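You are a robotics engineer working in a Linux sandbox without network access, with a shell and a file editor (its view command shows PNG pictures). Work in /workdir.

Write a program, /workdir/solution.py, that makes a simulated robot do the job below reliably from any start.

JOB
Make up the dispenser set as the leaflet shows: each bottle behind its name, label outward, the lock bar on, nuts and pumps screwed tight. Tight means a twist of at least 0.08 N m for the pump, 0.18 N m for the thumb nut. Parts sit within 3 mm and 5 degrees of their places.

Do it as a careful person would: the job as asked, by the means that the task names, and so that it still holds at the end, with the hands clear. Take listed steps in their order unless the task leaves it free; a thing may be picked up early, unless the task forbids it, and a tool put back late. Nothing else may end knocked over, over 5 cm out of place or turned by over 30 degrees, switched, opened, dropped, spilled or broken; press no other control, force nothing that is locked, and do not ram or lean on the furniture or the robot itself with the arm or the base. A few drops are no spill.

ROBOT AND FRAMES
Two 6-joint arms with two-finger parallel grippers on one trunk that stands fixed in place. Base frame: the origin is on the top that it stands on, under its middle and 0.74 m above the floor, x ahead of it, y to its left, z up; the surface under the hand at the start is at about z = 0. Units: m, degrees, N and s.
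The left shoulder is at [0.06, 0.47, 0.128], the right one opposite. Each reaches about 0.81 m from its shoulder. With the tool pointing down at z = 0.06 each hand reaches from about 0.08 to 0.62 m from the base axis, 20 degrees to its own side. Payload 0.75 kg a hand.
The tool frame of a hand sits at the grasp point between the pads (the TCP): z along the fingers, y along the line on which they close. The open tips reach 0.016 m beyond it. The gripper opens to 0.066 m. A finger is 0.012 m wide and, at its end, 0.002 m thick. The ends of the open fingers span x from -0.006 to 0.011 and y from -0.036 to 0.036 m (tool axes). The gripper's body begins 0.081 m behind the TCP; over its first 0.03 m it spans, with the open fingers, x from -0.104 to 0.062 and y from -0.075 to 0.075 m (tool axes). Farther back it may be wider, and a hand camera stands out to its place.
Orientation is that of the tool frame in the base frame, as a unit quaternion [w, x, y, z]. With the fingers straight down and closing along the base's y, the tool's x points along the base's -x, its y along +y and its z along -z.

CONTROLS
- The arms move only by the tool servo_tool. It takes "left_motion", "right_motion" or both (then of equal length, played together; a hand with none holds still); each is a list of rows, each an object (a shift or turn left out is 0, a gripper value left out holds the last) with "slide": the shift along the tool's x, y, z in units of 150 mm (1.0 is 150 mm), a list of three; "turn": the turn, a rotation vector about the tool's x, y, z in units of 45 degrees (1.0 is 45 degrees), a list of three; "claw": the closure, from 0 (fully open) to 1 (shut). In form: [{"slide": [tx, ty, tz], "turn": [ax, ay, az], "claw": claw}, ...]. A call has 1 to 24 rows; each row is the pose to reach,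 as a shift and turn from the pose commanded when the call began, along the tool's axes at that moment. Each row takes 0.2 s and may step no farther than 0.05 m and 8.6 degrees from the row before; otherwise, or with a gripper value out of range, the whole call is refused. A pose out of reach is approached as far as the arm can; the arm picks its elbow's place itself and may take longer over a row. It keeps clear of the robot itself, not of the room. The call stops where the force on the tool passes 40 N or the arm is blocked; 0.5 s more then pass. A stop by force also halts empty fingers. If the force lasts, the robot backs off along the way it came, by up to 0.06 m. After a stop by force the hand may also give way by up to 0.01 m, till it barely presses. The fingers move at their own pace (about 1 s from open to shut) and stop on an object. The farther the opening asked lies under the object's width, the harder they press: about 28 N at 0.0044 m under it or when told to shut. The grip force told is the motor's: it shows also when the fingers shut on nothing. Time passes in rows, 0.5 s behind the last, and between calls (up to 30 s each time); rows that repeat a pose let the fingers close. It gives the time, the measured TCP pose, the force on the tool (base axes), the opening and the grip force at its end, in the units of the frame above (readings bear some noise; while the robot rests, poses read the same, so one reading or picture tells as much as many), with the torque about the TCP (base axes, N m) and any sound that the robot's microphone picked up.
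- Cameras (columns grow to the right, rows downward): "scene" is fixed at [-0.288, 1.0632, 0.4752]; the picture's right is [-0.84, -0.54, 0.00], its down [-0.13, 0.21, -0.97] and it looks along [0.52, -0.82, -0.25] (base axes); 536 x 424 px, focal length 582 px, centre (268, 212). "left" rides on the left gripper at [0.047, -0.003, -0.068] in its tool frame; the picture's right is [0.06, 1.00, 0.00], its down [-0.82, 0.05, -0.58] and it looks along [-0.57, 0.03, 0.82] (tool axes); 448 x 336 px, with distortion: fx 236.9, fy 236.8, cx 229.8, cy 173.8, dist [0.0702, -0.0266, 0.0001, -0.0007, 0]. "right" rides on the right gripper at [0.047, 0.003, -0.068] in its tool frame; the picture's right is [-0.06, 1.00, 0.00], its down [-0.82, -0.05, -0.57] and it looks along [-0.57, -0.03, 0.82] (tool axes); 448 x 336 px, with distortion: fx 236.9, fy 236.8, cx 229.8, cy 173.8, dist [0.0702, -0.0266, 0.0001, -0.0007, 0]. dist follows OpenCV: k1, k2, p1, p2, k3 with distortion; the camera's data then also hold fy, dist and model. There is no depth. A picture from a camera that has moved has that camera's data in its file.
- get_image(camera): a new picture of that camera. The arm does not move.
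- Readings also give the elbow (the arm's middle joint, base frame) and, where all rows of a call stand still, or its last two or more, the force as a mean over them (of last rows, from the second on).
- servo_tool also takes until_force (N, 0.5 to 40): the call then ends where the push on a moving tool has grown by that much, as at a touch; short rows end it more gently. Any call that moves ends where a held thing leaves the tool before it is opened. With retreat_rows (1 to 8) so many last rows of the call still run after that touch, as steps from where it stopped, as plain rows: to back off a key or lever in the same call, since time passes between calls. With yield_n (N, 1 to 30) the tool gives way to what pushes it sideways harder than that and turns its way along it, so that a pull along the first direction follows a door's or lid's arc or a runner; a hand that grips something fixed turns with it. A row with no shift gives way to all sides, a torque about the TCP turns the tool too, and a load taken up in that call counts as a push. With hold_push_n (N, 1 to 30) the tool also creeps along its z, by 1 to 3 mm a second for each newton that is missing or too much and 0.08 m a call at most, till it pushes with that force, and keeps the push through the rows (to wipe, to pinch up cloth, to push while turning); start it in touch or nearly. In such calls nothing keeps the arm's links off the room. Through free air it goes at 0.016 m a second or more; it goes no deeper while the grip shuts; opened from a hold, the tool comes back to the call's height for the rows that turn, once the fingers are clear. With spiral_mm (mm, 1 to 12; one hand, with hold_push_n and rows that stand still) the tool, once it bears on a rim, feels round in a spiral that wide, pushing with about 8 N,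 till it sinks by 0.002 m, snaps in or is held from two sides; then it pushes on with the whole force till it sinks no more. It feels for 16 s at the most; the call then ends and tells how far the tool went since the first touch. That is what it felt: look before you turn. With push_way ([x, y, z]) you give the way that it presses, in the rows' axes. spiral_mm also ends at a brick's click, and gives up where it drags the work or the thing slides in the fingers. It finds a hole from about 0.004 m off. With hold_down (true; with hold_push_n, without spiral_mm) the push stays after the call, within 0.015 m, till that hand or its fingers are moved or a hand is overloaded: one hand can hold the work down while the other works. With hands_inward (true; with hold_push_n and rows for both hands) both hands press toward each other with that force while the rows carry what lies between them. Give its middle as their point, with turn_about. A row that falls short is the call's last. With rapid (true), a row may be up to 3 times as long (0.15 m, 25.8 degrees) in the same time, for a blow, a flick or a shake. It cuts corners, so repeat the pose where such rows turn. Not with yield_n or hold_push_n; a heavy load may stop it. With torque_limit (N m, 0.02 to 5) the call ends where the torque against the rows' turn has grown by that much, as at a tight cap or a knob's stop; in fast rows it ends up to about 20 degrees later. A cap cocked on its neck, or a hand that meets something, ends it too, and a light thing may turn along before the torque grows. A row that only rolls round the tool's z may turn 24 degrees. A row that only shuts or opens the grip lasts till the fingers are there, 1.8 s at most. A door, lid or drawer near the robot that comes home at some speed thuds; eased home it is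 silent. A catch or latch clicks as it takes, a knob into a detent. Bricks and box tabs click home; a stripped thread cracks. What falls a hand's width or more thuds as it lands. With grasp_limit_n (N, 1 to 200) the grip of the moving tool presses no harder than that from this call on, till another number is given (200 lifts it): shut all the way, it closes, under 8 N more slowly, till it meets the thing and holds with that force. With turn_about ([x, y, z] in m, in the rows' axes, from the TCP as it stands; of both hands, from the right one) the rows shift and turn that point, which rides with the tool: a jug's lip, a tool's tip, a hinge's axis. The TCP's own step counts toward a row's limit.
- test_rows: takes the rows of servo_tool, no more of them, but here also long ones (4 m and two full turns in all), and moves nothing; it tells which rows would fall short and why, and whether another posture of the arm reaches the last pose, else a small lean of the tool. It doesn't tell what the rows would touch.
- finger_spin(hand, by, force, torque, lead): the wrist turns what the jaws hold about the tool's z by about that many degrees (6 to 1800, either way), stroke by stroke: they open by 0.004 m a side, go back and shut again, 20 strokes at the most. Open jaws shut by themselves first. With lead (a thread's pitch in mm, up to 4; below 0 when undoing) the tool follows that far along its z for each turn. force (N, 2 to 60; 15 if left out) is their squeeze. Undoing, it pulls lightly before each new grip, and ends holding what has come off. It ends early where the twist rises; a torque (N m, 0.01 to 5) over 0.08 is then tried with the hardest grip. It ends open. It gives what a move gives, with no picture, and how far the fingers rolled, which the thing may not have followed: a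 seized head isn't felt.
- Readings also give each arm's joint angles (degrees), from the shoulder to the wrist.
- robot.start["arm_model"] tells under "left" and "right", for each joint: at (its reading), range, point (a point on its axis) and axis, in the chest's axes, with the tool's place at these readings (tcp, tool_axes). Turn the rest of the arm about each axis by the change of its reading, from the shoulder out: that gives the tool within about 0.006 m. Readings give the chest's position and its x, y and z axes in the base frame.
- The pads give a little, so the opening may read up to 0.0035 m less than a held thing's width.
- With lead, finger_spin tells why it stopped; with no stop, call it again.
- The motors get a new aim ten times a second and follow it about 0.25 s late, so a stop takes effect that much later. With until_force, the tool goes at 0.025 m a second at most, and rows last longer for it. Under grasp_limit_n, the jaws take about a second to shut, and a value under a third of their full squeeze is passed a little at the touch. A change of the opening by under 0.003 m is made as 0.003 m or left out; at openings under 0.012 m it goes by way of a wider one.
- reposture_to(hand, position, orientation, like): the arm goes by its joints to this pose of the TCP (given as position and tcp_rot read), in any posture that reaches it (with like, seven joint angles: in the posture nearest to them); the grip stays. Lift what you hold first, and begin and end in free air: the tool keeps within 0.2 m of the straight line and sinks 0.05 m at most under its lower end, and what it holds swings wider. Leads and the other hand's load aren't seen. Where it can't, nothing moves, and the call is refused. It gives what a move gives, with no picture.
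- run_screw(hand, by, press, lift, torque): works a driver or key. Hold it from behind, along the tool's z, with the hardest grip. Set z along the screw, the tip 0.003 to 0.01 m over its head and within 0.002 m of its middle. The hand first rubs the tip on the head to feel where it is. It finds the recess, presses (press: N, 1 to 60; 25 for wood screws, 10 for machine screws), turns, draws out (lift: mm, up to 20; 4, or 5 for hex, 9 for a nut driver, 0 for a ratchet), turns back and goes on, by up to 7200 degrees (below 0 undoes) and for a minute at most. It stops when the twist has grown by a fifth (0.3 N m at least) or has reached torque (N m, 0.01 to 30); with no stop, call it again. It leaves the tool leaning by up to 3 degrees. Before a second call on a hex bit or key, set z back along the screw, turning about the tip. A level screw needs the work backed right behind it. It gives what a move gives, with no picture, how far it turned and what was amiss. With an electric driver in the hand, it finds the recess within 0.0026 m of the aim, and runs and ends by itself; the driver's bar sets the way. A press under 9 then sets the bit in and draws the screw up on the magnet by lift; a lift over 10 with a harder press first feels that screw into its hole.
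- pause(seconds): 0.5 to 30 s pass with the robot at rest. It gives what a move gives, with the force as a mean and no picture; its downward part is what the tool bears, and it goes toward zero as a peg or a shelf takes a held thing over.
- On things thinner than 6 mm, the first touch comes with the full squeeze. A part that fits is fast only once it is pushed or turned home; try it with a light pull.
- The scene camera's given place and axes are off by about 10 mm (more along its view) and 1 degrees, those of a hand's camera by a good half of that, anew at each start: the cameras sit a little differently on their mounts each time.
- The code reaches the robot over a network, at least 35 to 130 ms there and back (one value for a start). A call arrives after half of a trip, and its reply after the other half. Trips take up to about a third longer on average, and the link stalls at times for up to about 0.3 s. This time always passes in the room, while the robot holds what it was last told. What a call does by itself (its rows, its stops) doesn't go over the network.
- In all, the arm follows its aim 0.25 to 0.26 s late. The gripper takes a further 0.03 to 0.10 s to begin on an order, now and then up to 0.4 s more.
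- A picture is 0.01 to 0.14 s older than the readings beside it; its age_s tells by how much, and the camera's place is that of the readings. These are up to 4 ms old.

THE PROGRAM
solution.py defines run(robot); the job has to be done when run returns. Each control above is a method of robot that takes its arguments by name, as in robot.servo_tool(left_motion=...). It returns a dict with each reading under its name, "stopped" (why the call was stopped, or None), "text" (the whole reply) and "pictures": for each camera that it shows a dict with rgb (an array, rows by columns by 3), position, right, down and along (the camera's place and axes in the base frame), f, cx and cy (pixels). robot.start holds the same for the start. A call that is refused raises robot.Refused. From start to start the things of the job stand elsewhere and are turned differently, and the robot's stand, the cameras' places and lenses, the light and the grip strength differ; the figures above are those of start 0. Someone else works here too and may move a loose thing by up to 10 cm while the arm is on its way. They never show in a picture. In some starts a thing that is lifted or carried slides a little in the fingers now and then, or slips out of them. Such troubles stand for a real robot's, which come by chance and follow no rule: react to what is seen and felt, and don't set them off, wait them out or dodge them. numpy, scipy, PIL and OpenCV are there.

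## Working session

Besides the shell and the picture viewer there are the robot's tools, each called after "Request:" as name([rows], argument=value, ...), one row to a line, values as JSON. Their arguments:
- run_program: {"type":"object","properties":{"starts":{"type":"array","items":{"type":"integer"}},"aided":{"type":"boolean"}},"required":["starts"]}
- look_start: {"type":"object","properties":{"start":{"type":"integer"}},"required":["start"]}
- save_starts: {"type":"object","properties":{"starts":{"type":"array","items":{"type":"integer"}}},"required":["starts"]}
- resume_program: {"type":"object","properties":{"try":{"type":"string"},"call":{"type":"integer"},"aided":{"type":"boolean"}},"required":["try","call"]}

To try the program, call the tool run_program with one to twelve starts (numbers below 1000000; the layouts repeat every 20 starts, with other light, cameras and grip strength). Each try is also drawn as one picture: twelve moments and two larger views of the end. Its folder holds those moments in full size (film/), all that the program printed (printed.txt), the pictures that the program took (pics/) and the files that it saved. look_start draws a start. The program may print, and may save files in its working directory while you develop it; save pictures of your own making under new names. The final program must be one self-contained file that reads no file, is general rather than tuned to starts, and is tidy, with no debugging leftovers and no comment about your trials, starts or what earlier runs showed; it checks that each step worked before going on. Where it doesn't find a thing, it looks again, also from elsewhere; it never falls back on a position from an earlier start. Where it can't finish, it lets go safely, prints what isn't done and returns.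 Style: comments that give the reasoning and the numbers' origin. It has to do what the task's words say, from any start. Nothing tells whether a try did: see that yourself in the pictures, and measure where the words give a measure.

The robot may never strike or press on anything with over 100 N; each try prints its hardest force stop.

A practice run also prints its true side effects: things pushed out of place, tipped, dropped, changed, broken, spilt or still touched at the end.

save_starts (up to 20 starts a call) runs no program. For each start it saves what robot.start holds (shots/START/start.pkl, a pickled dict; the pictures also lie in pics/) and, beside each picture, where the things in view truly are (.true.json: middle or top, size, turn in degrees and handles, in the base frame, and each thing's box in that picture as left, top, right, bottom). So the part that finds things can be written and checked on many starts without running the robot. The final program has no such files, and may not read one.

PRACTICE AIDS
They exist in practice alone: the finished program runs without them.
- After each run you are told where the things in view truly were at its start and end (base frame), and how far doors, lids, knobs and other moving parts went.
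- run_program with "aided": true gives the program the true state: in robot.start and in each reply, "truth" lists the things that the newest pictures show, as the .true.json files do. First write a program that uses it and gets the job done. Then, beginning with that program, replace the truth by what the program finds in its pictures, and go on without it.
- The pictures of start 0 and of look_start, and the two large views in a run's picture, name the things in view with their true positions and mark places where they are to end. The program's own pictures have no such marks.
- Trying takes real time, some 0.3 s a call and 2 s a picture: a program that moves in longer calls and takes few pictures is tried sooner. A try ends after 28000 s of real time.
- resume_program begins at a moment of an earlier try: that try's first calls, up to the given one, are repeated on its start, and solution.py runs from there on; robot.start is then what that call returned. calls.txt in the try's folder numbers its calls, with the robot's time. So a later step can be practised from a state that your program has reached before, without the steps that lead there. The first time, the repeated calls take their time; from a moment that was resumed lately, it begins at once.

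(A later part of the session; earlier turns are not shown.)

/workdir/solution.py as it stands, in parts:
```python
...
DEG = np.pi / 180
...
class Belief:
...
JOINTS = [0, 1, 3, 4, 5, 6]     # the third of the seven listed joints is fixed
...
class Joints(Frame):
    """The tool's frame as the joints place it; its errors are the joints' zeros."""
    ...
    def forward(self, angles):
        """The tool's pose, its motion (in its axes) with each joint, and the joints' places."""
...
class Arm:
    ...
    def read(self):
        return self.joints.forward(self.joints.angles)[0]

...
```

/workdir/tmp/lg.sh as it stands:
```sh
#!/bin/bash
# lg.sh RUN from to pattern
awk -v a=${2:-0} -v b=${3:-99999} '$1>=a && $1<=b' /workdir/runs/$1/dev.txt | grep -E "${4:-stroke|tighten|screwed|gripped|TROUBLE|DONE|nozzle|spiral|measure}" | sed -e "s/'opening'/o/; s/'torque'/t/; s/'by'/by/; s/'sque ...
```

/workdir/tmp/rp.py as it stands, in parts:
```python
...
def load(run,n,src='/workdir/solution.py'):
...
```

```bash
cd /workdir && bash tmp/lg.sh 051_start218 247 400 "OK  thumb|stroke|OK  stand|tighten|DONE|measure|spiral" 130 | cut -c1-130 | head -90
```

```text
247    l OK  thumb nut r0.84 m0.88 n69 c0.00 s0 in hand [0.1 -0.0 -25.1 0.1 5.1 28.9]
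247    l OK  stand r0.61 m0.62 n503 c0.00 s0 [221.5 2.9 0.7] yaw 9.5 tilt 0.2
247 measure {off: [[0.9, -0.4, 5.8]], turn: [3.1, 0.5, 0.5]}
253    l OK  thumb nut r0.71 m0.74 n112 c0.00 s2 [101.2 -15.5 122.1] yaw -51.3 tilt 0.6
259 stroke {by: 283.2801, total: 283.2801, t: 0.09, o: 0.0249}
262    l OK  thumb nut r0.71 m0.74 n114 c0.00 s1 [101.5 -15.8 121.3] yaw 25.4 tilt 0.5
267 stroke {by: 283.5201, total: 566.8001, t: 0.07, o: 0.0246}
270    l OK  thumb nut r0.68 m0.70 n114 c0.00 s2 [100.7 -12.4 120.9] yaw 101.7 tilt 0.5
274 stroke {by: 283.8211, total: 850.6212, t: 0.09, o: 0.0252}
277    l OK  thumb nut r0.67 m0.70 n116 c0.00 s3 [99.9 -10.4 120.0] yaw 177.6 tilt 0.8
280 stroke {by: 284.2016, total: 1134.8229, t: 0.11, o: 0.0246}
283    l OK  thumb nut r0.65 m0.68 n112 c0.00 s5 [98.8 -5.0 119.4] yaw -107.0 tilt 0.6
286 stroke {by: 282.9322, total: 1417.7551, t: 0.12, o: 0.0249}
289    l OK  thumb nut r0.71 m0.74 n116 c0.00 s2 [98.1 -2.5 118.6] yaw -30.2 tilt 0.5
291 stroke {by: 283.3359, total: 1701.091, t: 0.07, o: 0.0246}
294    l OK  thumb nut r0.69 m0.71 n114 c0.00 s1 [98.2 -2.1 117.7] yaw 46.5 tilt 0.7
297 stroke {by: 283.4734, total: 1984.5644, t: 0.11, o: 0.0243}
300    l OK  thumb nut r0.72 m0.75 n116 c0.00 s2 [97.6 -0.1 117.4] yaw 122.8 tilt 0.6
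302 stroke {by: 114.631, total: 2099.1954, t: 0.1, o: 0.0252}
303 stroke {by: 65.1526, total: 2164.348, t: 0.07, o: 0.0252}
304 stroke {by: 64.5735, total: 2228.9215, t: 0.21, o: 0.0237}
306    l OK  thumb nut r0.71 m0.74 n111 c0.00 s3 [97.3 0.6 116.2] yaw -121.6 tilt 0.9
311 stroke {by: 2.3939, total: 2231.3154, t: 0.14, o: 0.0246}
312 stroke {by: 2.7265, total: 2234.0419, t: 0.19, o: 0.0246}
313 stroke {by: 2.6025, total: 2236.6444, t: 0.29, o: 0.0246}
314 stroke {by: 2.6783, total: 2239.3227, t: 0.29, o: 0.0246}
315 stroke {by: 3.4236, total: 2242.7463, t: 0.29, o: 0.0246}
316 stroke {by: 2.8484, total: 2245.5947, t: 0.25, o: 0.0249}
316 tighten {twists: [0.0, 0.04, 0.09, 0.19, 0.19, 0.19, 0.15], friction: 0.1}
319    l OK  thumb nut r0.71 m0.73 n114 c0.00 s1 [97.5 0.4 115.8] yaw -138.2 tilt 0.4
324 CALL servo_tool {torque_limit: 0.07} t 540.1 stopped in row 7 (left hand): the torque grew by the amount asked; the commanded 
324 stroke {by: 13.1782, total: 2258.7729, t: -0.25, o: 0.0246}
326    l OK  thumb nut r0.71 m0.73 n118 c0.00 s1 [97.6 0.5 116.3] yaw -151.4 tilt 0.7
329 stroke {by: 2.2739, total: 2261.0468, t: 0.26, o: 0.0246}
330 stroke {by: 2.8562, total: 2263.903, t: 0.33, o: 0.0246}
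331 stroke {by: 3.2268, total: 2267.1298, t: 0.28, o: 0.0249}
332 stroke {by: 2.5977, total: 2269.7276, t: 0.28, o: 0.0249}
332 tighten {twists: [0.0, 0.16, 0.23, 0.18, 0.18], friction: 0.1}
335    l OK  thumb nut r0.73 m0.75 n118 c0.00 s1 [97.7 0.5 116.4] yaw -162.4 tilt 0.6
339 CALL servo_tool {torque_limit: 0.07} t 556.4 stopped in row 4 (left hand): the torque grew by the amount asked; the commanded 
339 stroke {by: 2.3612, total: 2272.0888, t: -0.26, o: 0.0252}
341    l OK  thumb nut r0.70 m0.72 n117 c0.00 s1 [97.6 0.5 116.5] yaw -164.7 tilt 0.5
346 stroke {by: 2.5367, total: 2274.6255, t: 0.16, o: 0.0249}
347 stroke {by: 2.8873, total: 2277.5129, t: 0.12, o: 0.0249}
348 stroke {by: 3.2267, total: 2280.7395, t: 0.08, o: 0.0246}
349 stroke {by: 2.9617, total: 2283.7012, t: 0.21, o: 0.0246}
350 stroke {by: 2.7128, total: 2286.414, t: 0.3, o: 0.0243}
351 stroke {by: 2.9827, total: 2289.3968, t: 0.32, o: 0.0246}
352 stroke {by: 2.621, total: 2292.0177, t: 0.34, o: 0.0246}
353 stroke {by: 3.4646, total: 2295.4823, t: 0.27, o: 0.0246}
353 tighten {twists: [0.0, 0.06, 0.02, -0.02, 0.11, 0.2, 0.22, 0.24, 0.17], friction: 0.1}
355 DONE {step: the first thumb nut}
357    l OK  thumb nut r0.64 m0.70 n38 c0.00 s0 [308.9 276.8 3.7] yaw -1.0 tilt 0.2
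359    l OK  thumb nut r0.68 m0.73 n55 c0.00 s1 [307.4 275.1 3.2] yaw -1.4 tilt 0.4
361    l OK  thumb nut r0.66 m0.69 n93 c0.00 s4 [307.6 275.7 5.4] yaw -2.3 tilt 3.1
367    l OK  thumb nut r0.86 m0.91 n65 c0.00 s1 in hand [0.4 0.0 -25.1 1.4 5.3 36.8]
369    l OK  thumb nut r0.79 m0.84 n66 c0.00 s1 in hand [0.3 0.0 -24.9 1.2 5.0 36.8]
369    l OK  stand r0.52 m0.53 n548 c0.00 s6 [217.6 12.7 0.6] yaw 4.5 tilt 0.3
369 measure {off: [[-1.3, 5.2, 34.6]], turn: [0.4, 0.1, 3.5]}
375    l OK  thumb nut r0.81 m0.86 n67 c0.00 s0 in hand [0.3 0.0 -24.9 1.2 4.9 36.8]
375    l OK  stand r0.54 m0.54 n539 c0.00 s1 [218.5 11.4 0.0] yaw 4.6 tilt 0.2
375 measure {off: [[-0.4, 1.4, 28.8]], turn: [0.1, 0.1, 0.1]}
378    l OK  thumb nut r0.84 m0.89 n67 c0.00 s0 in hand [0.3 0.1 -24.9 1.4 4.7 36.8]
378    l OK  stand r0.52 m0.53 n466 c0.00 s1 [218.9 11.7 -0.1] yaw 4.6 tilt 0.3
378 measure {off: [[0.3, 1.4, 10.8]], turn: [-0.0, -0.2, 0.2]}
379 SPIRAL first touch: [0.0002, 0.003, -0.0002]
380    l OK  thumb nut r0.82 m0.87 n66 c0.00 s0 in hand [-0.1 0.0 -24.9 1.6 7.0 37.0]
380    l OK  stand r0.55 m0.55 n432 c0.00 s0 [218.7 13.6 0.4] yaw 5.3 tilt 0.2
380 measure {off: [[0.7, 0.1, 5.5]], turn: [1.5, 0.1, 0.3]}
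381    l OK  thumb nut r0.83 m0.88 n67 c0.00 s0 in hand [-0.1 -0.0 -24.9 1.4 7.1 37.0]
381    l OK  stand r0.53 m0.54 n431 c0.00 s0 [218.8 13.4 0.6] yaw 5.4 tilt 0.3
381 measure {off: [[0.7, 0.1, 5.4]], turn: [1.6, 0.4, 0.3]}
387    l OK  thumb nut r0.66 m0.69 n116 c0.00 s4 [340.8 27.1 121.1] yaw -47.5 tilt 0.9
392 stroke {by: 285.5818, total: 285.5818, t: 0.07, o: 0.0243}
395    l OK  thumb nut r0.71 m0.74 n119 c0.00 s3 [340.6 27.1 121.2] yaw 26.9 tilt 0.9
400 stroke {by: 283.9296, total: 569.5114, t: 0.12, o: 0.0252}
```

```bash
cd /workdir && for d in runs/050* runs/051*; do echo -n "${d#runs/} "; grep -E "DONE|OK  stand" $d/dev.txt | awk '/OK  stand/{match($0,/\[[^]]*\] yaw [-0-9.]*/); last=substr($0,RSTART,RLENGTH); if(want){printf "%s | ", last; want=0}} /DONE/{ if ($0 ~ /lock bar|nut|pump/) want=1}' | sed -E 's/ -?[0-9.]+\] yaw/]/g'; echo; done
```

```text
050_start200 [231.7 -4.2] 9.5 | [228.1 4.2] 6.4 | [229.9 9.9] 8.1 | 
050_start201 [210.2 -11.7] 5.5 | [209.7 -11.2] 5.2 | [210.9 -11.2] 6.9 | [210.0 -8.9] 6.6 | [210.8 -9.2] 6.8 | 
050_start202 [221.4 2.9] 13.7 | [219.1 6.9] 12.1 | [220.3 11.3] 14.2 | [220.3 10.7] 14.0 | [220.9 11.2] 13.9 | 
050_start203 [215.6 5.4] -166.6 | [216.3 7.4] -165.7 | [216.2 7.8] -166.7 | [215.1 10.5] -166.8 | [215.4 10.4] -167.0 | 
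050_start204 [217.0 1.9] -172.2 | [217.4 8.6] -167.6 | [215.7 13.8] -170.9 | [216.1 15.2] -171.0 | [214.4 14.9] -170.8 | 
050_start205 [229.5 1.2] -168.6 | [229.7 7.9] -163.8 | [226.6 13.0] -165.2 | [227.9 10.6] -165.4 | [229.0 12.4] -165.5 | 
050_start206 [226.5 8.2] 7.5 | [224.3 12.4] 6.2 | [225.6 22.1] 10.1 | [226.7 19.1] 10.4 | 
050_start207 [220.4 -9.7] -167.7 | [220.4 -2.6] -165.0 | [218.7 0.7] -165.6 | [218.9 1.2] -165.9 | [219.2 2.1] -165.9 | 
050_start208 [219.6 2.4] -169.6 | [219.0 10.8] -165.4 | [217.6 14.2] -166.5 | [218.4 12.0] -166.4 | [219.1 13.7] -166.5 | 
050_start209 [218.5 1.0] -167.4 | [218.5 12.0] -163.0 | [213.3 17.5] -166.6 | [213.6 16.9] -166.5 | [213.4 18.1] -166.5 | 
051_start210 [221.9 -0.0] -170.3 | [222.3 7.5] -167.7 | [220.3 10.6] -169.0 | [220.1 10.2] -169.1 | [221.0 10.2] -169.3 | 
051_start211 [218.3 4.2] -166.4 | [217.3 17.5] -160.3 | [213.7 21.6] -162.5 | 
051_start212 [228.2 -3.3] -169.7 | [227.9 10.6] -162.5 | [227.1 16.8] -166.0 | [227.3 18.3] -166.1 | [227.7 19.2] -166.2 | 
051_start213 [215.3 0.7] 9.1 | [212.3 6.9] 6.4 | [213.3 14.3] 8.9 | [213.5 13.0] 8.8 | [214.1 13.0] 8.8 | 
051_start214 [223.2 -2.9] 11.2 | [221.5 1.4] 9.8 | [222.8 -0.5] 10.4 | [222.3 -0.6] 10.4 | [222.9 -0.5] 10.4 | 
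051_start215 [224.2 2.1] -169.2 | [224.6 12.3] -164.3 | [223.0 13.4] -165.2 | [223.1 13.1] -165.0 | [223.8 14.9] -165.0 | 
051_start216 [218.4 1.2] 11.3 | [215.7 7.3] 8.6 | [216.7 19.7] 14.1 | [217.0 18.8] 14.0 | [217.2 18.2] 14.0 | 
051_start217 [226.1 0.3] 9.5 | [224.1 9.6] 7.2 | [223.5 15.9] 10.4 | [223.8 15.0] 10.2 | [224.5 13.6] 10.3 | 
051_start218 [220.8 3.2] 9.8 | [217.6 12.7] 4.5 | [220.4 27.6] 12.4 | [219.2 27.8] 12.7 | [219.9 27.7] 12.6 | 
051_start219 [213.2 -7.4] 11.7 | [210.5 -0.4] 8.5 | [210.8 3.6] 10.1 | [210.4 2.6] 9.8 | [211.5 1.5] 9.8 | 
```

```bash
cd /workdir && bash tmp/lg.sh 051_start218 251 290 "." 200 | cut -c1-200 | head -60
```

```text
251 CALL test_rows {} t None every row is in reach
251 range {low: -160.0, high: 125.0}
253    l OK  thumb nut r0.71 m0.74 n112 c0.00 s2 [101.2 -15.5 122.1] yaw -51.3 tilt 0.6
254 l go [101.4 -16.3 143.4] hd 77 lean 0 off [-2.1 1.1 6.4] [-0.8 -0.1 -0.2] F [-1.7 7.9 -1.9] lag [-0.1 -0.2 -1.3 -0.0 0.3 -0.1] mv [-0.6 0.7 -1.7 1.7 2.6 -1.0] 
255 l go [101.4 -16.3 143.4] hd 77 lean 0 off [-1.5 -0.4 2.5] [-0.0 -0.1 -0.1] F [-1.1 5.1 -0.7] lag [-0.2 -0.5 -0.7 -0.0 -0.2 0.2] mv [-0.0 1.0 -0.8 -0.1 0.6 0.1] 
256 l go [101.4 -16.3 143.4] hd 77 lean 0 off [-0.5 0.3 -3.3] [-0.0 0.1 0.1] F [-0.1 -2.9 0.4] lag [-0.2 -0.8 -0.7 -0.0 0.4 -0.2] mv [-0.2 0.0 1.1 0.2 -1.1 0.0] 
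257 l go [101.4 -16.3 143.4] hd 77 lean 0 off [1.0 0.0 1.1] [0.0 -0.2 0.0] F [-0.4 5.4 -1.7] lag [-0.0 -0.8 -1.0 -0.0 0.1 -0.2] mv [-0.1 0.0 -0.9 -0.3 0.9 -0.2] 
258 gripped {o: 0.0249, sq: 24.1}
259 CALL servo_tool {torque_limit: 0.07} t 397.8 
259 stroke {by: 283.2801, total: 283.2801, t: 0.09, o: 0.0249}
262    l OK  thumb nut r0.71 m0.74 n114 c0.00 s1 [101.5 -15.8 121.3] yaw 25.4 tilt 0.5
263 l go [101.5 -15.9 142.5] hd 77 lean 0 off [-0.5 -0.7 -3.3] [0.3 0.1 0.1] F [-0.5 -9.1 0.7] lag [-0.1 -1.7 -0.3 -0.0 0.1 -0.1] mv [-0.0 0.1 0.7 0.5 -0.4 0.0] 
264 l go [101.5 -15.9 142.5] hd 77 lean 0 off [0.6 -0.1 -2.3] [0.4 -0.2 0.0] F [0.8 -7.6 -0.7] lag [-0.1 -1.9 -0.3 0.1 0.1 -0.2] mv [0.0 -0.1 -0.1 -0.4 0.2 -0.0] 
265 l go [101.5 -15.9 142.5] hd 77 lean 0 off [-0.9 0.4 -1.0] [0.2 0.2 0.1] F [0.9 -8.3 0.4] lag [-0.1 -1.8 -0.3 -0.1 -0.1 -0.3] mv [-0.0 -0.3 0.2 0.5 -0.1 0.0] 
266 gripped {o: 0.0246, sq: 24.3}
267 CALL servo_tool {torque_limit: 0.07} t 415.7 
267 stroke {by: 283.5201, total: 566.8001, t: 0.07, o: 0.0246}
270    l OK  thumb nut r0.68 m0.70 n114 c0.00 s2 [100.7 -12.4 120.9] yaw 101.7 tilt 0.5
271 l go [100.8 -12.7 141.9] hd 78 lean 0 off [0.7 -1.0 -0.1] [-0.0 -0.2 0.3] F [1.4 -8.6 -0.2] lag [0.0 -2.0 0.0 0.0 -0.1 0.1] mv [0.1 -0.1 0.4 -0.3 -0.2 0.4] 
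272 l go [100.8 -12.7 141.9] hd 78 lean 0 off [0.7 -0.6 -0.1] [-0.0 -0.2 0.2] F [0.9 -8.8 0.9] lag [-0.1 -2.0 0.1 0.4 -0.0 -0.7] mv [-0.0 -0.1 0.1 0.0 -0.1 -0.1] 
273 gripped {o: 0.0252, sq: 23.7}
274 CALL servo_tool {torque_limit: 0.07} t 429.1 
274 stroke {by: 283.8211, total: 850.6212, t: 0.09, o: 0.0252}
277    l OK  thumb nut r0.67 m0.70 n116 c0.00 s3 [99.9 -10.4 120.0] yaw 177.6 tilt 0.8
278 l go [100.0 -10.5 141.1] hd 78 lean 0 off [0.2 1.0 0.0] [0.1 0.1 0.1] F [-0.8 -9.1 0.2] lag [0.1 -1.8 -0.2 0.1 -0.1 0.1] mv [0.1 -0.4 0.7 0.0 -0.4 0.2] 
279 gripped {o: 0.0246, sq: 23.6}
280 CALL servo_tool {torque_limit: 0.07} t 445.1 
280 stroke {by: 284.2016, total: 1134.8229, t: 0.11, o: 0.0246}
283    l OK  thumb nut r0.65 m0.68 n112 c0.00 s5 [98.8 -5.0 119.4] yaw -107.0 tilt 0.6
284 l go [98.9 -5.2 140.4] hd 77 lean 0 off [-1.1 -0.4 0.1] [-0.2 0.1 -0.1] F [1.0 -9.2 0.4] lag [-0.1 -1.8 -0.3 -0.1 0.2 -0.4] mv [0.1 -0.7 1.3 0.0 -0.7 -0.0] 
285 gripped {o: 0.0249, sq: 24.0}
286 CALL servo_tool {torque_limit: 0.07} t 461.2 
286 stroke {by: 282.9322, total: 1417.7551, t: 0.12, o: 0.0249}
289    l OK  thumb nut r0.71 m0.74 n116 c0.00 s2 [98.1 -2.5 118.6] yaw -30.2 tilt 0.5
290 gripped {o: 0.0246, sq: 23.8}
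```

```bash
cd /workdir && cat > tmp/y1.py <<'E'
import pickle,glob,sys,numpy as np
for d in sys.argv[1:]:
    D=pickle.load(open('runs/'+d+'/log.pkl','rb')); L=D['replies']; G=[x for x in D['log'] if x['name'] in('thumb nut','pump') and x['ok']]
    print(d)
    for n,(a,k,r) in enumerate(L):
        if 'torque_limit' in k and isinstance(r,dict):
            s='left' if 'left_motion' in k else 'right'
            ang=k[s+'_motion'][-1]['turn'][2]*45
            if ang<250: continue
            P=lambda i: np.array(L[i][2][s+'_position'])*1000
            m=n-2
            while s+'_position' not in L[m][2]: m-=1
            b=[x for x in G if x['call']<n][-1]; c=[x for x in G if x['call']>n][0]
            print(n,s,'at',P(n-1).round(1),'grip',(P(n-1)-P(m)).round(1),'stroke',(P(n)-P(n-1)).round(1),'open',(P(n+1)-P(n)).round(1),'part',((c['world']-b['world'])[:3,3]*1000).round(1),'F',L[n-1][2][s+'_wrist_force'],r[s+'_wrist_force'])
E
python3 tmp/y1.py 051_start218 051_start214 051_start211
```

```text
051_start218
259 left at [ 98.3 -25.3 145.3] grip [-1.4  0.1  0.2] stroke [-2.2 -0.7 -0.7] open [ 1.8 -0.4  0. ] part [-0.5  2.  -0.8] F [-2.4, 5.1, -0.5] [-2.8, 1.9, 1.1]
267 left at [ 98.4 -24.6 142.1] grip [0.5 0.  0.1] stroke [-3.4  2.1 -0.4] open [ 1.9 -0.9 -0.1] part [ 0.1  0.4 -0.8] F [1.3, -7.6, 0.3] [-0.6, -3.2, 0.9]
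274 left at [ 97.2 -21.8 142.3] grip [-1.5  0.3  0. ] stroke [-2.5  1.9 -0.6] open [1.7 0.5 0.1] part [-0.7  3.1 -0.8] F [0.8, -10.1, 0.4] [-0.8, -3.2, -0.6]
280 left at [ 96.6 -17.8 141.7] grip [-0.7  0.3  0.1] stroke [-4.3  3.4 -0.2] open [ 1.1 -3.4  0.3] part [-0.8  2.3 -0.8] F [1.0, -5.1, 0.6] [-0.9, -2.8, 3.2]
286 left at [ 95.3 -13.2 140.7] grip [ 0.6  0.9 -0.3] stroke [-3.   1.2 -0.5] open [ 2.2 -1.2  0.1] part [-1.2  5.3 -0.8] F [0.0, -8.7, 0.0] [-0.4, -2.6, 1.2]
291 left at [ 94.6 -11.6 140.3] grip [-0.5  0.4  0.2] stroke [-1.7  0.3 -0.4] open [1.  0.3 0.3] part [-0.7  2.6 -0.8] F [-0.2, -1.1, -0.6] [-2.1, -1.2, 0.3]
297 left at [ 94.5  -9.8 139.3] grip [-0.9  0.3 -0.1] stroke [-1.3  0.  -0.2] open [ 1.2 -0.1  0.1] part [ 0.1  0.5 -0.8] F [0.4, -6.9, 1.2] [-0.5, -3.9, 0.1]
392 left at [341.1  18.5 141.4] grip [-1.3  1.  -2.1] stroke [ 0.2 -2.7 -0.8] open [-0.1  0.7 -0.4] part [-0.4  1.8 -0.8] F [0.5, 1.3, 2.8] [3.1, -6.9, 6.4]
400 left at [341.4  17.8 140.9] grip [-0.8  0.4 -0.1] stroke [-1.4  2.6 -0.4] open [0.9 0.1 0.7] part [-0.4  0.7 -0.8] F [3.2, -6.0, 0.0] [-1.1, 2.2, -0.1]
406 left at [341.1  23.4 142.3] grip [-0.5 -0.1  0.3] stroke [-2.6  3.2 -0.2] open [ 2.4 -2.5  0.6] part [ 0.1  4.3 -0.8] F [5.3, -10.0, 0.9] [-4.2, 6.1, -0.4]
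412 left at [340.9  29.4 140.2] grip [-1.   0.6  0.1] stroke [-2.2  1.9  0.2] open [ 1.4 -1.6 -0.2] part [-0.3  5.8 -0.8] F [4.4, -7.8, 0.8] [2.0, -3.4, 0.5]
419 left at [341.   33.2 140.8] grip [-0.9 -0.2 -0.5] stroke [-1.3 -0.6 -0.2] open [1. 2. 0.] part [-0.3  5.  -0.8] F [3.3, -6.9, 2.9] [4.5, -9.2, 3.2]
425 left at [341.2  33.1 142.3] grip [-1.7 -2.1  0.6] stroke [-0.4 -0.4 -0.5] open [0.  0.1 0. ] part [ 0.2  0.8 -0.8] F [0.6, -1.7, 1.1] [-1.7, 0.5, 0.7]
431 left at [340.   36.6 138.4] grip [-1.5  1.3 -0.2] stroke [-2.1  0.3 -0.4] open [ 1.1 -1.4  0. ] part [-0.5 -0.  -0.8] F [1.0, -0.4, 2.8] [-1.4, 1.1, 4.0]
051_start214
272 left at [105.8 -24.2 142.3] grip [ 0.2 -0.5 -0.2] stroke [-1.2 -0.4 -0.6] open [ 0.5 -0.7 -0.1] part [ 0.9  1.7 -0.8] F [-0.9, 7.7, 0.7] [-2.3, 6.6, 0.3]
281 left at [105.6 -23.6 141.3] grip [-0.5  0.1  0.5] stroke [-1.8  1.6 -0.2] open [ 0.4 -2.1  1.2] part [-0.2  0.2 -0.8] F [-0.2, -5.7, 0.5] [-0.7, -4.9, -0.2]
287 left at [104.6 -20.9 141.2] grip [-0.4  0.4  0.5] stroke [-1.5  0.7 -0.2] open [ 0.8  0.4 -0.1] part [-0.4  2.2 -0.8] F [0.1, -6.1, -1.0] [-1.8, -1.6, 0.2]
292 left at [104.1 -20.7 141.9] grip [-0.9 -0.8  0.4] stroke [-0.2  0.  -0.3] open [ 0.2  1.5 -0.1] part [-0.6  1.4 -0.8] F [-1.1, -3.4, -0.4] [-1.3, -2.1, -0.6]
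298 left at [104.3 -20.1 138.5] grip [-0.2  0.1 -2.4] stroke [-0.6 -0.4 -0.3] open [1.3 1.6 0. ] part [-0.1  0.1 -0.8] F [0.1, -5.0, 0.3] [-0.2, -5.3, 1.4]
303 left at [104.5 -18.9 138.2] grip [-0.4  0.   0. ] stroke [-2.  -0.8 -0.4] open [ 0.8  0.  -0.1] part [-0.1 -0.2 -0.8] F [1.0, -1.6, -0.3] [0.2, -1.8, 0.5]
308 left at [104.4 -18.7 137.8] grip [0.2 1.5 0. ] stroke [-1.8 -1.2 -0.2] open [ 0.8 -0.1  0. ] part [-0.   0.7 -0.8] F [-1.3, 2.4, 0.3] [-0.5, -2.4, 1.2]
369 left at [343.7  24.2 145.2] grip [ 0.1 -0.7  3.2] stroke [-0.6 -1.3 -0.8] open [ 0.1 -0.4  0.1] part [-0.6  2.4 -0.8] F [-3.4, 5.8, 0.6] [-3.6, 6.0, 0.4]
376 left at [343.6  23.5 138.8] grip [ 0.1  0.4 -2.7] stroke [-0.5 -0.3 -0.5] open [0.3 0.9 0. ] part [ 0.1 -0.4 -0.8] F [1.1, -2.4, -0.4] [-2.5, 4.4, -0.4]
381 left at [343.3  24.1 138.8] grip [0.  0.5 0. ] stroke [-0.1 -1.  -0.4] open [ 0.5  0.5 -0.3] part [ 0.2  0.1 -0.8] F [0.6, -1.2, 0.1] [-1.5, 0.7, -0.1]
386 left at [343.3  24.8 138.7] grip [1.  0.7 0.2] stroke [-1.3 -1.3 -1. ] open [0.7 0.5 0.4] part [-0.3  0.2 -0.8] F [3.2, -6.0, 6.0] [1.0, -2.4, 3.9]
391 left at [343.6  24.  137.2] grip [0.2 0.3 0. ] stroke [-0.1 -0.1 -0.5] open [ 0.7  0.4 -0.1] part [-0.1  0.4 -0.8] F [0.7, -2.0, -0.4] [-0.8, 1.7, -0.1]
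396 left at [343.2  24.2 136.5] grip [ 0.  -0.9 -0.1] stroke [-0.1 -0.5 -0.7] open [0.3 0.9 0.2] part [ 0.1  0.  -0.8] F [1.3, -1.2, 0.7] [-2.0, 1.3, -0.1]
404 left at [343.4  24.6 138.2] grip [-0.7  0.8  0.3] stroke [-0.3  0.2  0.1] open [0.4 1.  0.1] part [ 0.1 -0.1 -0.8] F [5.0, -8.7, 1.9] [1.9, -3.0, -0.4]
051_start211
246 left at [335.8  37.5 142.1] grip [ 0.   0.3 -1.5] stroke [-1.4 -1.8 -0.8] open [ 0.2 -0.5 -0.1] part [-0.3  1.5 -0.8] F [-4.7, 7.9, -0.5] [0.0, -0.9, 2.8]
256 left at [335.9  37.2 141.9] grip [-1.3 -0.6  0. ] stroke [-1.6  1.4 -0.2] open [ 1.3 -0.8 -0.1] part [ 0.3  0.2 -0.8] F [5.2, -7.7, 1.3] [-0.3, 0.2, -0.2]
263 left at [335.4  41.  141.1] grip [0.5 0.3 0.1] stroke [-2.3  0.5 -0.3] open [ 1.4 -0.5  0.3] part [-0.4  2.9 -0.8] F [-3.1, 1.6, 0.2] [0.5, -2.8, 4.0]
269 left at [335.1  43.  139.9] grip [0.  0.5 0. ] stroke [-1.   0.7 -0.4] open [ 0.  -0.1  0. ] part [-0.5  2.8 -0.8] F [2.6, -4.0, -0.1] [2.9, -5.7, -0.2]
274 left at [334.9  45.1 141. ] grip [0.7 0.2 0.2] stroke [-0.9 -0.4  0.2] open [ 0.5  0.3 -0.1] part [-0.5  1.6 -0.8] F [0.2, -1.9, 0.5] [-2.6, 1.8, -0.5]
280 left at [334.2  47.5 138. ] grip [0.2 1.1 0.2] stroke [-2.9  2.1 -0.1] open [ 2.3 -2.1  0.3] part [-0.   1.4 -0.8] F [1.9, -4.8, 0.5] [-0.3, -2.3, 1.4]
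286 left at [333.5  52.9 138.1] grip [0.8 1.2 0.2] stroke [-3.5  2.6 -0.1] open [ 1.7 -1.7  0.1] part [-1.   4.9 -0.8] F [4.8, -7.1, 1.5] [-4.3, 4.3, 0.0]
394 left at [ 97.9 -11.3 144.2] grip [ 0.1 -1.3  0. ] stroke [-1.2 -0.5 -0.9] open [0.1 0.  0. ] part [-0.3  1.5 -0.8] F [-1.4, 5.0, 0.4] [-0.7, -3.7, 3.8]
399 left at [ 98.2 -11.3 142.9] grip [-0.6  0.3  0. ] stroke [-1.4 -0.6 -0.7] open [0.1 0.1 0. ] part [ 0.3  0.1 -0.8] F [0.0, 2.4, 0.9] [-1.1, -0.2, 3.1]
404 left at [ 98.1 -11.9 141.7] grip [-0.4  0.2 -0.1] stroke [-0.7 -0.3 -0.8] open [0.1 0.  0. ] part [ 0.1  0.5 -0.8] F [-0.3, 0.5, 1.4] [-1.1, -5.2, 4.4]
413 left at [ 97.9 -11.9 141.8] grip [-0.4  0.   0.2] stroke [-0.4 -0.3 -0.2] open [ 0.  -0.5  0.2] part [-0.3 -0.2 -0.8] F [0.3, -3.0, -0.2] [0.5, -6.3, -0.4]
419 left at [ 98.4 -10.1 141.2] grip [ 0.1  0.2 -0.2] stroke [-2.2 -1.  -0.3] open [0.4 0.8 0. ] part [ 0.1 -0.  -0.8] F [0.9, -4.0, 3.0] [-1.2, -1.0, -0.3]
427 left at [ 97.9 -11.6 140.5] grip [ 0.2 -1.1  0. ] stroke [-0.6 -0.3 -0.1] open [ 0.8 -0.2 -0.1] part [-0.2  0.1 -0.8] F [0.0, -1.0, -1.0] [-1.5, 1.6, 0.1]
432 left at [ 97.8 -11.9 140.4] grip [-1.3 -0.6 -0.1] stroke [ 0.  -0.1 -0.5] open [0.1 0.  0. ] part [ 0.1  0.3 -0.8] F [-0.4, 0.8, -0.2] [-0.5, 0.2, -1.7]
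```

```bash
cd /workdir/tmp && cat > y2.py <<'E'
import pickle,glob,sys,re,numpy as np
g={'__name__':'s'}; exec(open('/workdir/solution.py').read(),g); globals().update(g)
for d in ('051_start218','051_start214','051_start211','050_start205'):
    L=pickle.load(open('/workdir/runs/'+d+'/log.pkl','rb'))['replies']; st=L[0][2]
    for side in ('left','right'):
        J=Joints(Belief(),st['arm_model'][side],np.array(st['chest position'])); X=[];Y=[];Q=[]
        for l in open('/workdir/runs/'+d+'/dev.txt'):
            m=re.match(r'\s*(\d+) %s go \[([^]]*)\].*lag \[([^]]*)\] mv \[([^]]*)\] *$'%side[0],l)
            if not m: continue
            p=np.array(m[2].split(),float)
            if abs(p[1])>60 or not 125<p[2]<175: continue
            r=L[int(m[1])][2]; q=np.array(r[side+'_joint angles'])[JOINTS]*DEG
            T,Jm,_=J.forward(q); w=np.r_[T[:3,:3].T@r[side+'_wrist_force'],T[:3,:3].T@r[side+'_wrist_torque']]
            X.append(Jm.T@w); Y.append(np.array(m[3].split(),float)); Q.append(p)
        X,Y,Q=map(np.array,(X,Y,Q)); out=''
        for j in range(6):
            A=np.c_[X[:,j],np.ones(len(X)),(Q[:,0]-220)/100]; c=np.linalg.lstsq(A,Y[:,j],rcond=None)[0]
            out+=' | C %.2f off %.2f res %.2f (sd %.2f, tau %.2f)'%(c[0],c[1],(A@c-Y[:,j]).std(),Y[:,j].std(),X[:,j].std())
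        print(d,side,len(X),out)
E
python3 y2.py
```

```text
051_start218 left 73  | C -0.14 off -0.05 res 0.21 (sd 0.22, tau 0.28) | C -0.09 off -1.60 res 0.65 (sd 0.66, tau 0.80) | C -0.21 off -0.60 res 0.30 (sd 0.45, tau 1.62) | C -0.01 off 0.06 res 0.15 (sd 0.16, tau 0.12) | C 0.05 off 0.02 res 0.25 (sd 0.26, tau 1.20) | C -4.03 off -0.04 res 0.19 (sd 0.31, tau 0.06)
051_start218 right 65  | C -0.24 off 0.03 res 0.20 (sd 0.22, tau 0.24) | C 0.02 off -1.15 res 0.64 (sd 0.64, tau 0.92) | C -0.18 off -0.80 res 0.49 (sd 0.60, tau 1.83) | C -0.36 off 0.03 res 0.19 (sd 0.20, tau 0.10) | C -0.01 off 0.13 res 0.29 (sd 0.30, tau 1.37) | C -3.38 off -0.01 res 0.20 (sd 0.28, tau 0.06)
051_start214 left 66  | C -0.30 off 0.00 res 0.18 (sd 0.20, tau 0.29) | C -0.16 off -1.44 res 0.77 (sd 0.79, tau 0.90) | C -0.24 off -0.67 res 0.31 (sd 0.53, tau 1.80) | C -0.28 off 0.02 res 0.13 (sd 0.13, tau 0.12) | C 0.09 off 0.05 res 0.27 (sd 0.30, tau 1.44) | C -3.34 off 0.01 res 0.20 (sd 0.31, tau 0.07)
051_start214 right 70  | C -0.04 off -0.06 res 0.16 (sd 0.16, tau 0.33) | C 0.05 off -1.16 res 0.69 (sd 0.72, tau 0.85) | C -0.16 off -0.60 res 0.37 (sd 0.46, tau 1.67) | C -0.07 off 0.05 res 0.16 (sd 0.16, tau 0.13) | C 0.02 off 0.03 res 0.25 (sd 0.25, tau 1.35) | C -4.39 off 0.02 res 0.18 (sd 0.30, tau 0.06)
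051_start211 left 66  | C -0.31 off -0.05 res 0.17 (sd 0.20, tau 0.30) | C -0.22 off -1.38 res 0.62 (sd 0.67, tau 0.80) | C -0.22 off -0.66 res 0.29 (sd 0.45, tau 1.59) | C -0.08 off 0.04 res 0.14 (sd 0.14, tau 0.14) | C 0.06 off 0.06 res 0.24 (sd 0.26, tau 1.16) | C -4.05 off -0.00 res 0.20 (sd 0.31, tau 0.06)
051_start211 right 12  | C 0.06 off -0.14 res 0.13 (sd 0.33, tau 0.27) | C -0.39 off -0.58 res 0.55 (sd 0.76, tau 1.38) | C -0.19 off -0.95 res 0.28 (sd 0.96, tau 1.48) | C 0.27 off 0.27 res 0.19 (sd 0.34, tau 0.15) | C 0.01 off 0.16 res 0.19 (sd 0.29, tau 1.11) | C -3.68 off -0.12 res 0.15 (sd 0.40, tau 0.07)
050_start205 left 65  | C -0.35 off -0.02 res 0.24 (sd 0.26, tau 0.29) | C -0.19 off -1.48 res 0.69 (sd 0.72, tau 1.06) | C -0.17 off -0.68 res 0.27 (sd 0.41, tau 1.82) | C -0.06 off 0.04 res 0.13 (sd 0.14, tau 0.12) | C 0.01 off 0.04 res 0.24 (sd 0.24, tau 1.38) | C -4.29 off -0.01 res 0.21 (sd 0.34, tau 0.06)
050_start205 right 93  | C -0.24 off 0.02 res 0.19 (sd 0.21, tau 0.29) | C -0.12 off -1.16 res 0.66 (sd 0.67, tau 0.92) | C -0.19 off -0.60 res 0.37 (sd 0.48, tau 1.56) | C -0.34 off 0.02 res 0.15 (sd 0.16, tau 0.12) | C 0.01 off 0.02 res 0.28 (sd 0.28, tau 1.18) | C -3.78 off 0.02 res 0.19 (sd 0.31, tau 0.06)
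```

```bash
cd /workdir/tmp && cat > y3.py <<'E'
import pickle,glob,sys,re,numpy as np
np.set_printoptions(precision=2,suppress=True,linewidth=200)
for d in ('051_start218','051_start214','051_start211','050_start205'):
    L=pickle.load(open('/workdir/runs/'+d+'/log.pkl','rb'))['replies']; st=L[0][2]
    for side in ('left','right'):
        X=[];Y=[];M=[]
        for l in open('/workdir/runs/'+d+'/dev.txt'):
            m=re.match(r'\s*(\d+) %s go \[([^]]*)\].*lag \[([^]]*)\] mv \[([^]]*)\] *$'%side[0],l)
            if not m: continue
            p=np.array(m[2].split(),float)
            if abs(p[1])>60 or not 130<p[2]<175: continue
            r=L[int(m[1])][2]
            if r[side+'_finger_force']>5: continue
            o=p[:2]-(60,470 if side=='left' else -470); o/=np.linalg.norm(o); R=np.array([[o[0],o[1],0],[-o[1],o[0],0],[0,0,1]])
            Y.append(np.r_[R@r[side+'_wrist_force'],R@r[side+'_wrist_torque']]); X.append(np.array(m[3].split(),float)); M.append(np.array(m[4].split(),float))
        X,Y,M=map(np.array,(X,Y,M))
        if len(X)<20: continue
        A=np.c_[X,np.ones(len(X))]; c=np.linalg.lstsq(A,Y,rcond=None)[0]
        print(d,side,len(X),'lag range',X.min(0),X.max(0))
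        for i,n in enumerate(('Frad','Ftan','Fz')): print('   ',n,c[:,i],'res %.1f sd %.1f'%((A@c-Y)[:,i].std(),Y[:,i].std()))
        if d=='051_start218' and side=='left': print(np.c_[X[:,1:3],M[:,1:3],Y[:,[0,2,4]]][:40])
E
python3 y3.py
```

```text
051_start218 left 46 lag range [-0.5 -2.3 -1.7 -0.3 -0.5 -0.7] [0.3 0.2 0.1 0.4 0.6 0.4]
    Frad [-3.   -6.18  7.08 -1.62  9.6  -0.16 -2.99] res 2.1 sd 6.3
    Ftan [ 1.13 -0.    0.38  0.18  0.33 -0.22  0.14] res 0.6 sd 0.6
    Fz [ 0.18  0.3   3.29  1.07  3.46 -0.07  1.36] res 0.8 sd 1.5
[[  0.2   -0.3   14.5   -9.2   -9.04  -2.9   -0.04]
 [ -1.9   -0.8   -0.2   -9.8    0.    -2.9   -0.08]
 [ -1.6   -1.3   -0.6   -9.9    0.25  -2.3   -0.05]
 [ -1.8   -0.4   -0.2  -11.5   -1.47  -3.    -0.05]
 [ -0.2   -1.3    0.7   -1.7   -8.02  -1.9   -0.06]
 [ -0.5   -0.7    1.    -0.8   -5.17  -0.7    0.02]
 [ -0.8   -0.7    0.     1.1    2.88   0.4   -0.03]
 [ -0.8   -1.     0.    -0.9   -5.41  -1.7   -0.03]
 [ -1.7   -0.3    0.1    0.7    9.02   0.7    0.09]
 [ -1.9   -0.3   -0.1   -0.1    7.64  -0.7   -0.03]
 [ -1.8   -0.3   -0.3    0.2    8.35   0.4    0.01]
 [ -2.     0.    -0.1    0.4    8.69  -0.2    0.05]
 [ -2.     0.1   -0.1    0.1    8.84   0.9    0.07]
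 [ -1.8   -0.2   -0.4    0.7    9.     0.2    0.05]
 [ -1.8   -0.3   -0.7    1.3    9.25   0.4    0.1 ]
 [ -1.8   -0.1   -0.2    0.6    8.03   0.     0.05]
 [ -0.5   -1.3    0.3   -0.6   -4.33  -1.3   -0.06]
 [ -0.6   -0.7    0.4   -0.8   -5.07  -0.4    0.04]
 [ -0.6    0.1    0.1    0.2    0.65   2.3   -0.  ]
 [ -1.8   -0.    -0.     0.2    8.73   0.4    0.06]
 [ -1.7   -0.6   -0.3    0.     4.75  -0.3    0.05]
 [ -1.7   -0.6   -0.1    0.     2.94  -1.3   -0.03]
 [ -1.6   -0.8    0.1   -0.2    4.4   -0.7    0.08]
 [ -1.8   -0.1   -0.1    0.     6.86   0.2   -0.04]
 [ -1.7   -0.3   -0.5    0.7    8.94   0.5    0.03]
 [ -0.9   -1.1    0.1   -0.1   -2.9   -1.4   -0.03]
 [ -1.6   -1.4   -0.7   -4.7    1.55  -3.4   -0.07]
 [ -0.1   -1.7    3.5   -6.9   -8.83  -2.9   -0.07]
 [ -0.4   -1.1    0.9   -1.1   -8.13  -1.6   -0.03]
 [ -0.4   -0.8    0.1    0.5    1.59   1.8    0.04]
 [ -2.     0.1    0.    -0.1    2.43  -0.7   -0.05]
 [ -2.3    0.1   -0.2    0.4   11.05   1.     0.04]
 [ -2.3    0.1   -0.4    0.3   10.64   0.4   -0.01]
 [ -2.1   -0.1   -0.9    1.5   10.11   2.1    0.06]
 [ -2.1   -0.3   -0.9    2.3   10.6    0.9    0.03]
 [ -2.1   -0.    -0.5    0.9   10.57   0.9    0.07]
 [ -1.8    0.    -0.     0.1    6.1    0.8   -0.03]
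 [ -1.1   -0.8   -0.    -0.2   -5.27  -2.5   -0.01]
 [ -1.2   -0.2    0.1    0.4    4.58   2.1   -0.06]
 [ -1.8   -0.6   -0.8    1.6    8.77   0.8   -0.01]]
051_start218 right 41 lag range [-0.4 -2.2 -1.8 -0.3 -0.4 -0.6] [ 0.4 -0.2  0.3  0.3  0.6  0.5]
    Frad [ 0.31 -6.55 11.18 -2.48 19.61 -1.76 -0.31] res 2.2 sd 6.5
    Ftan [-0.56  0.06  0.3  -1.37  0.15 -0.39  0.16] res 0.4 sd 0.5
    Fz [-0.07  0.22  4.64 -1.85  5.96 -0.81  2.72] res 0.8 sd 1.8
051_start214 left 32 lag range [-0.4 -2.3 -2.1 -0.2 -0.4 -0.6] [ 0.3  0.  -0.1  0.4  0.7  0.6]
    Frad [ 1.33 -6.51  9.69  0.67 12.88 -1.1  -1.94] res 1.6 sd 7.3
    Ftan [ 1.06 -0.    0.15  1.28  0.52  0.16  0.01] res 0.5 sd 0.6
    Fz [ 1.14  0.29  4.07 -1.92  4.83 -1.27  2.17] res 0.8 sd 1.7
051_start214 right 52 lag range [-0.4 -2.4 -1.9 -0.3 -0.5 -0.5] [0.3 0.3 0.4 0.3 0.6 0.5]
    Frad [-2.38 -6.76 12.    0.87 19.27 -0.05  0.01] res 2.3 sd 6.9
    Ftan [-0.97  0.24 -0.38 -0.43  0.06 -0.22  0.2 ] res 0.6 sd 0.7
    Fz [-1.07  0.19  4.59  0.07  5.07  0.52  2.7 ] res 1.1 sd 1.8
051_start211 left 35 lag range [-0.4 -2.  -1.6 -0.2 -0.4 -0.8] [ 0.5  0.  -0.   0.3  0.6  0.6]
    Frad [-2.49 -5.99  7.39  1.41 11.55 -1.74 -3.16] res 1.7 sd 6.5
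    Ftan [ 1.46 -0.24 -0.26  0.74  0.34  0.64 -0.37] res 0.6 sd 0.7
    Fz [-1.17  0.61  3.34 -0.02  3.81 -0.55  1.73] res 0.9 sd 1.7
050_start205 left 38 lag range [-0.4 -2.3 -1.5 -0.3 -0.4 -0.7] [ 0.5 -0.2  0.3  0.3  0.5  0.6]
    Frad [ 1.22 -5.74 11.99  5.45 13.59  1.45  0.2 ] res 1.9 sd 7.5
    Ftan [ 0.83  0.14  0.06 -0.15 -0.53  0.35  0.29] res 0.5 sd 0.5
    Fz [0.63 0.85 5.79 0.08 5.49 0.06 3.91] res 0.8 sd 2.2
050_start205 right 69 lag range [-0.4 -2.3 -1.3 -0.4 -0.8 -0.4] [ 0.4 -0.   0.7  0.4  0.7  0.6]
    Frad [-0.07 -6.36 11.25 -0.2  17.71  1.64  0.34] res 2.3 sd 5.8
    Ftan [-0.96 -0.15 -0.14 -1.07 -0.16 -0.46 -0.2 ] res 0.5 sd 0.6
    Fz [ 0.58  0.8   4.78 -0.01  4.44  0.34  3.84] res 1.1 sd 2.0
```

```bash
cd /workdir/tmp && sed -i 's/            X.append(Jm.T@w)/            w[3:]+=np.cross(WRIST,w[:3])*float(sys.argv[1]); X.append(Jm.T@w)/' y2.py && python3 y2.py 1; python3 y2.py 0.85 | head -3
```

```text
051_start218 left 73  | C -0.18 off -0.05 res 0.21 (sd 0.22, tau 0.27) | C -0.55 off -0.93 res 0.22 (sd 0.66, tau 1.12) | C -0.50 off -0.38 res 0.36 (sd 0.45, tau 0.55) | C -0.96 off 0.06 res 0.15 (sd 0.16, tau 0.04) | C -1.37 off -0.00 res 0.24 (sd 0.26, tau 0.05) | C -4.03 off -0.04 res 0.19 (sd 0.31, tau 0.06)
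051_start218 right 65  | C -0.24 off 0.03 res 0.20 (sd 0.22, tau 0.24) | C -0.54 off -0.93 res 0.33 (sd 0.64, tau 1.04) | C -0.58 off -0.75 res 0.49 (sd 0.60, tau 0.55) | C 0.12 off 0.04 res 0.19 (sd 0.20, tau 0.04) | C 0.95 off 0.11 res 0.29 (sd 0.30, tau 0.07) | C -3.38 off -0.01 res 0.20 (sd 0.28, tau 0.06)
051_start214 left 66  | C -0.29 off 0.00 res 0.19 (sd 0.20, tau 0.28) | C -0.53 off -0.96 res 0.21 (sd 0.79, tau 1.42) | C -0.47 off -0.47 res 0.47 (sd 0.53, tau 0.53) | C -0.43 off 0.02 res 0.13 (sd 0.13, tau 0.05) | C -1.71 off 0.01 res 0.28 (sd 0.30, tau 0.06) | C -3.34 off 0.01 res 0.20 (sd 0.31, tau 0.07)
051_start214 right 70  | C -0.07 off -0.06 res 0.16 (sd 0.16, tau 0.31) | C -0.55 off -0.96 res 0.29 (sd 0.72, tau 1.17) | C -0.57 off -0.57 res 0.37 (sd 0.46, tau 0.50) | C -0.87 off 0.05 res 0.15 (sd 0.16, tau 0.05) | C -0.43 off 0.04 res 0.25 (sd 0.25, tau 0.06) | C -4.40 off 0.01 res 0.18 (sd 0.30, tau 0.06)
051_start211 left 66  | C -0.31 off -0.05 res 0.17 (sd 0.20, tau 0.30) | C -0.52 off -0.92 res 0.20 (sd 0.67, tau 1.20) | C -0.51 off -0.46 res 0.35 (sd 0.45, tau 0.55) | C -0.71 off 0.04 res 0.13 (sd 0.14, tau 0.05) | C -1.25 off 0.06 res 0.23 (sd 0.26, tau 0.07) | C -4.05 off -0.00 res 0.20 (sd 0.31, tau 0.06)
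051_start211 right 12  | C 0.05 off -0.14 res 0.13 (sd 0.33, tau 0.29) | C -0.43 off -0.36 res 0.41 (sd 0.76, tau 1.52) | C -0.18 off -0.84 res 0.33 (sd 0.96, tau 0.81) | C -2.34 off 0.24 res 0.18 (sd 0.34, tau 0.03) | C 0.43 off 0.14 res 0.19 (sd 0.29, tau 0.05) | C -3.68 off -0.12 res 0.15 (sd 0.40, tau 0.07)
050_start205 left 65  | C -0.44 off -0.01 res 0.23 (sd 0.26, tau 0.29) | C -0.50 off -1.03 res 0.22 (sd 0.72, tau 1.36) | C -0.38 off -0.54 res 0.34 (sd 0.41, tau 0.62) | C -1.06 off 0.03 res 0.13 (sd 0.14, tau 0.04) | C 0.25 off 0.03 res 0.24 (sd 0.24, tau 0.07) | C -4.29 off -0.01 res 0.21 (sd 0.34, tau 0.06)
050_start205 right 93  | C -0.24 off 0.02 res 0.19 (sd 0.21, tau 0.28) | C -0.55 off -0.97 res 0.35 (sd 0.67, tau 1.04) | C -0.53 off -0.55 res 0.38 (sd 0.48, tau 0.54) | C -0.79 off 0.03 res 0.15 (sd 0.16, tau 0.05) | C -0.99 off 0.03 res 0.27 (sd 0.28, tau 0.05) | C -3.77 off 0.02 res 0.19 (sd 0.31, tau 0.06)
051_start218 left 73  | C -0.17 off -0.05 res 0.21 (sd 0.22, tau 0.27) | C -0.61 off -0.92 res 0.25 (sd 0.66, tau 0.99) | C -0.46 off -0.44 res 0.33 (sd 0.45, tau 0.68) | C -0.67 off 0.06 res 0.15 (sd 0.16, tau 0.05) | C 0.31 off 0.01 res 0.25 (sd 0.26, tau 0.16) | C -4.03 off -0.04 res 0.19 (sd 0.31, tau 0.06)
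051_start218 right 65  | C -0.24 off 0.03 res 0.20 (sd 0.22, tau 0.24) | C -0.61 off -0.92 res 0.34 (sd 0.64, tau 0.89) | C -0.47 off -0.77 res 0.48 (sd 0.60, tau 0.71) | C -0.20 off 0.04 res 0.19 (sd 0.20, tau 0.04) | C 0.04 off 0.13 res 0.29 (sd 0.30, tau 0.17) | C -3.38 off -0.01 res 0.20 (sd 0.28, tau 0.06)
051_start214 left 66  | C -0.29 off 0.00 res 0.19 (sd 0.20, tau 0.28) | C -0.60 off -0.95 res 0.25 (sd 0.79, tau 1.25) | C -0.52 off -0.51 res 0.40 (sd 0.53, tau 0.67) | C -0.60 off 0.02 res 0.13 (sd 0.13, tau 0.05) | C 0.65 off 0.05 res 0.27 (sd 0.30, tau 0.19) | C -3.34 off 0.01 res 0.20 (sd 0.31, tau 0.07)
```

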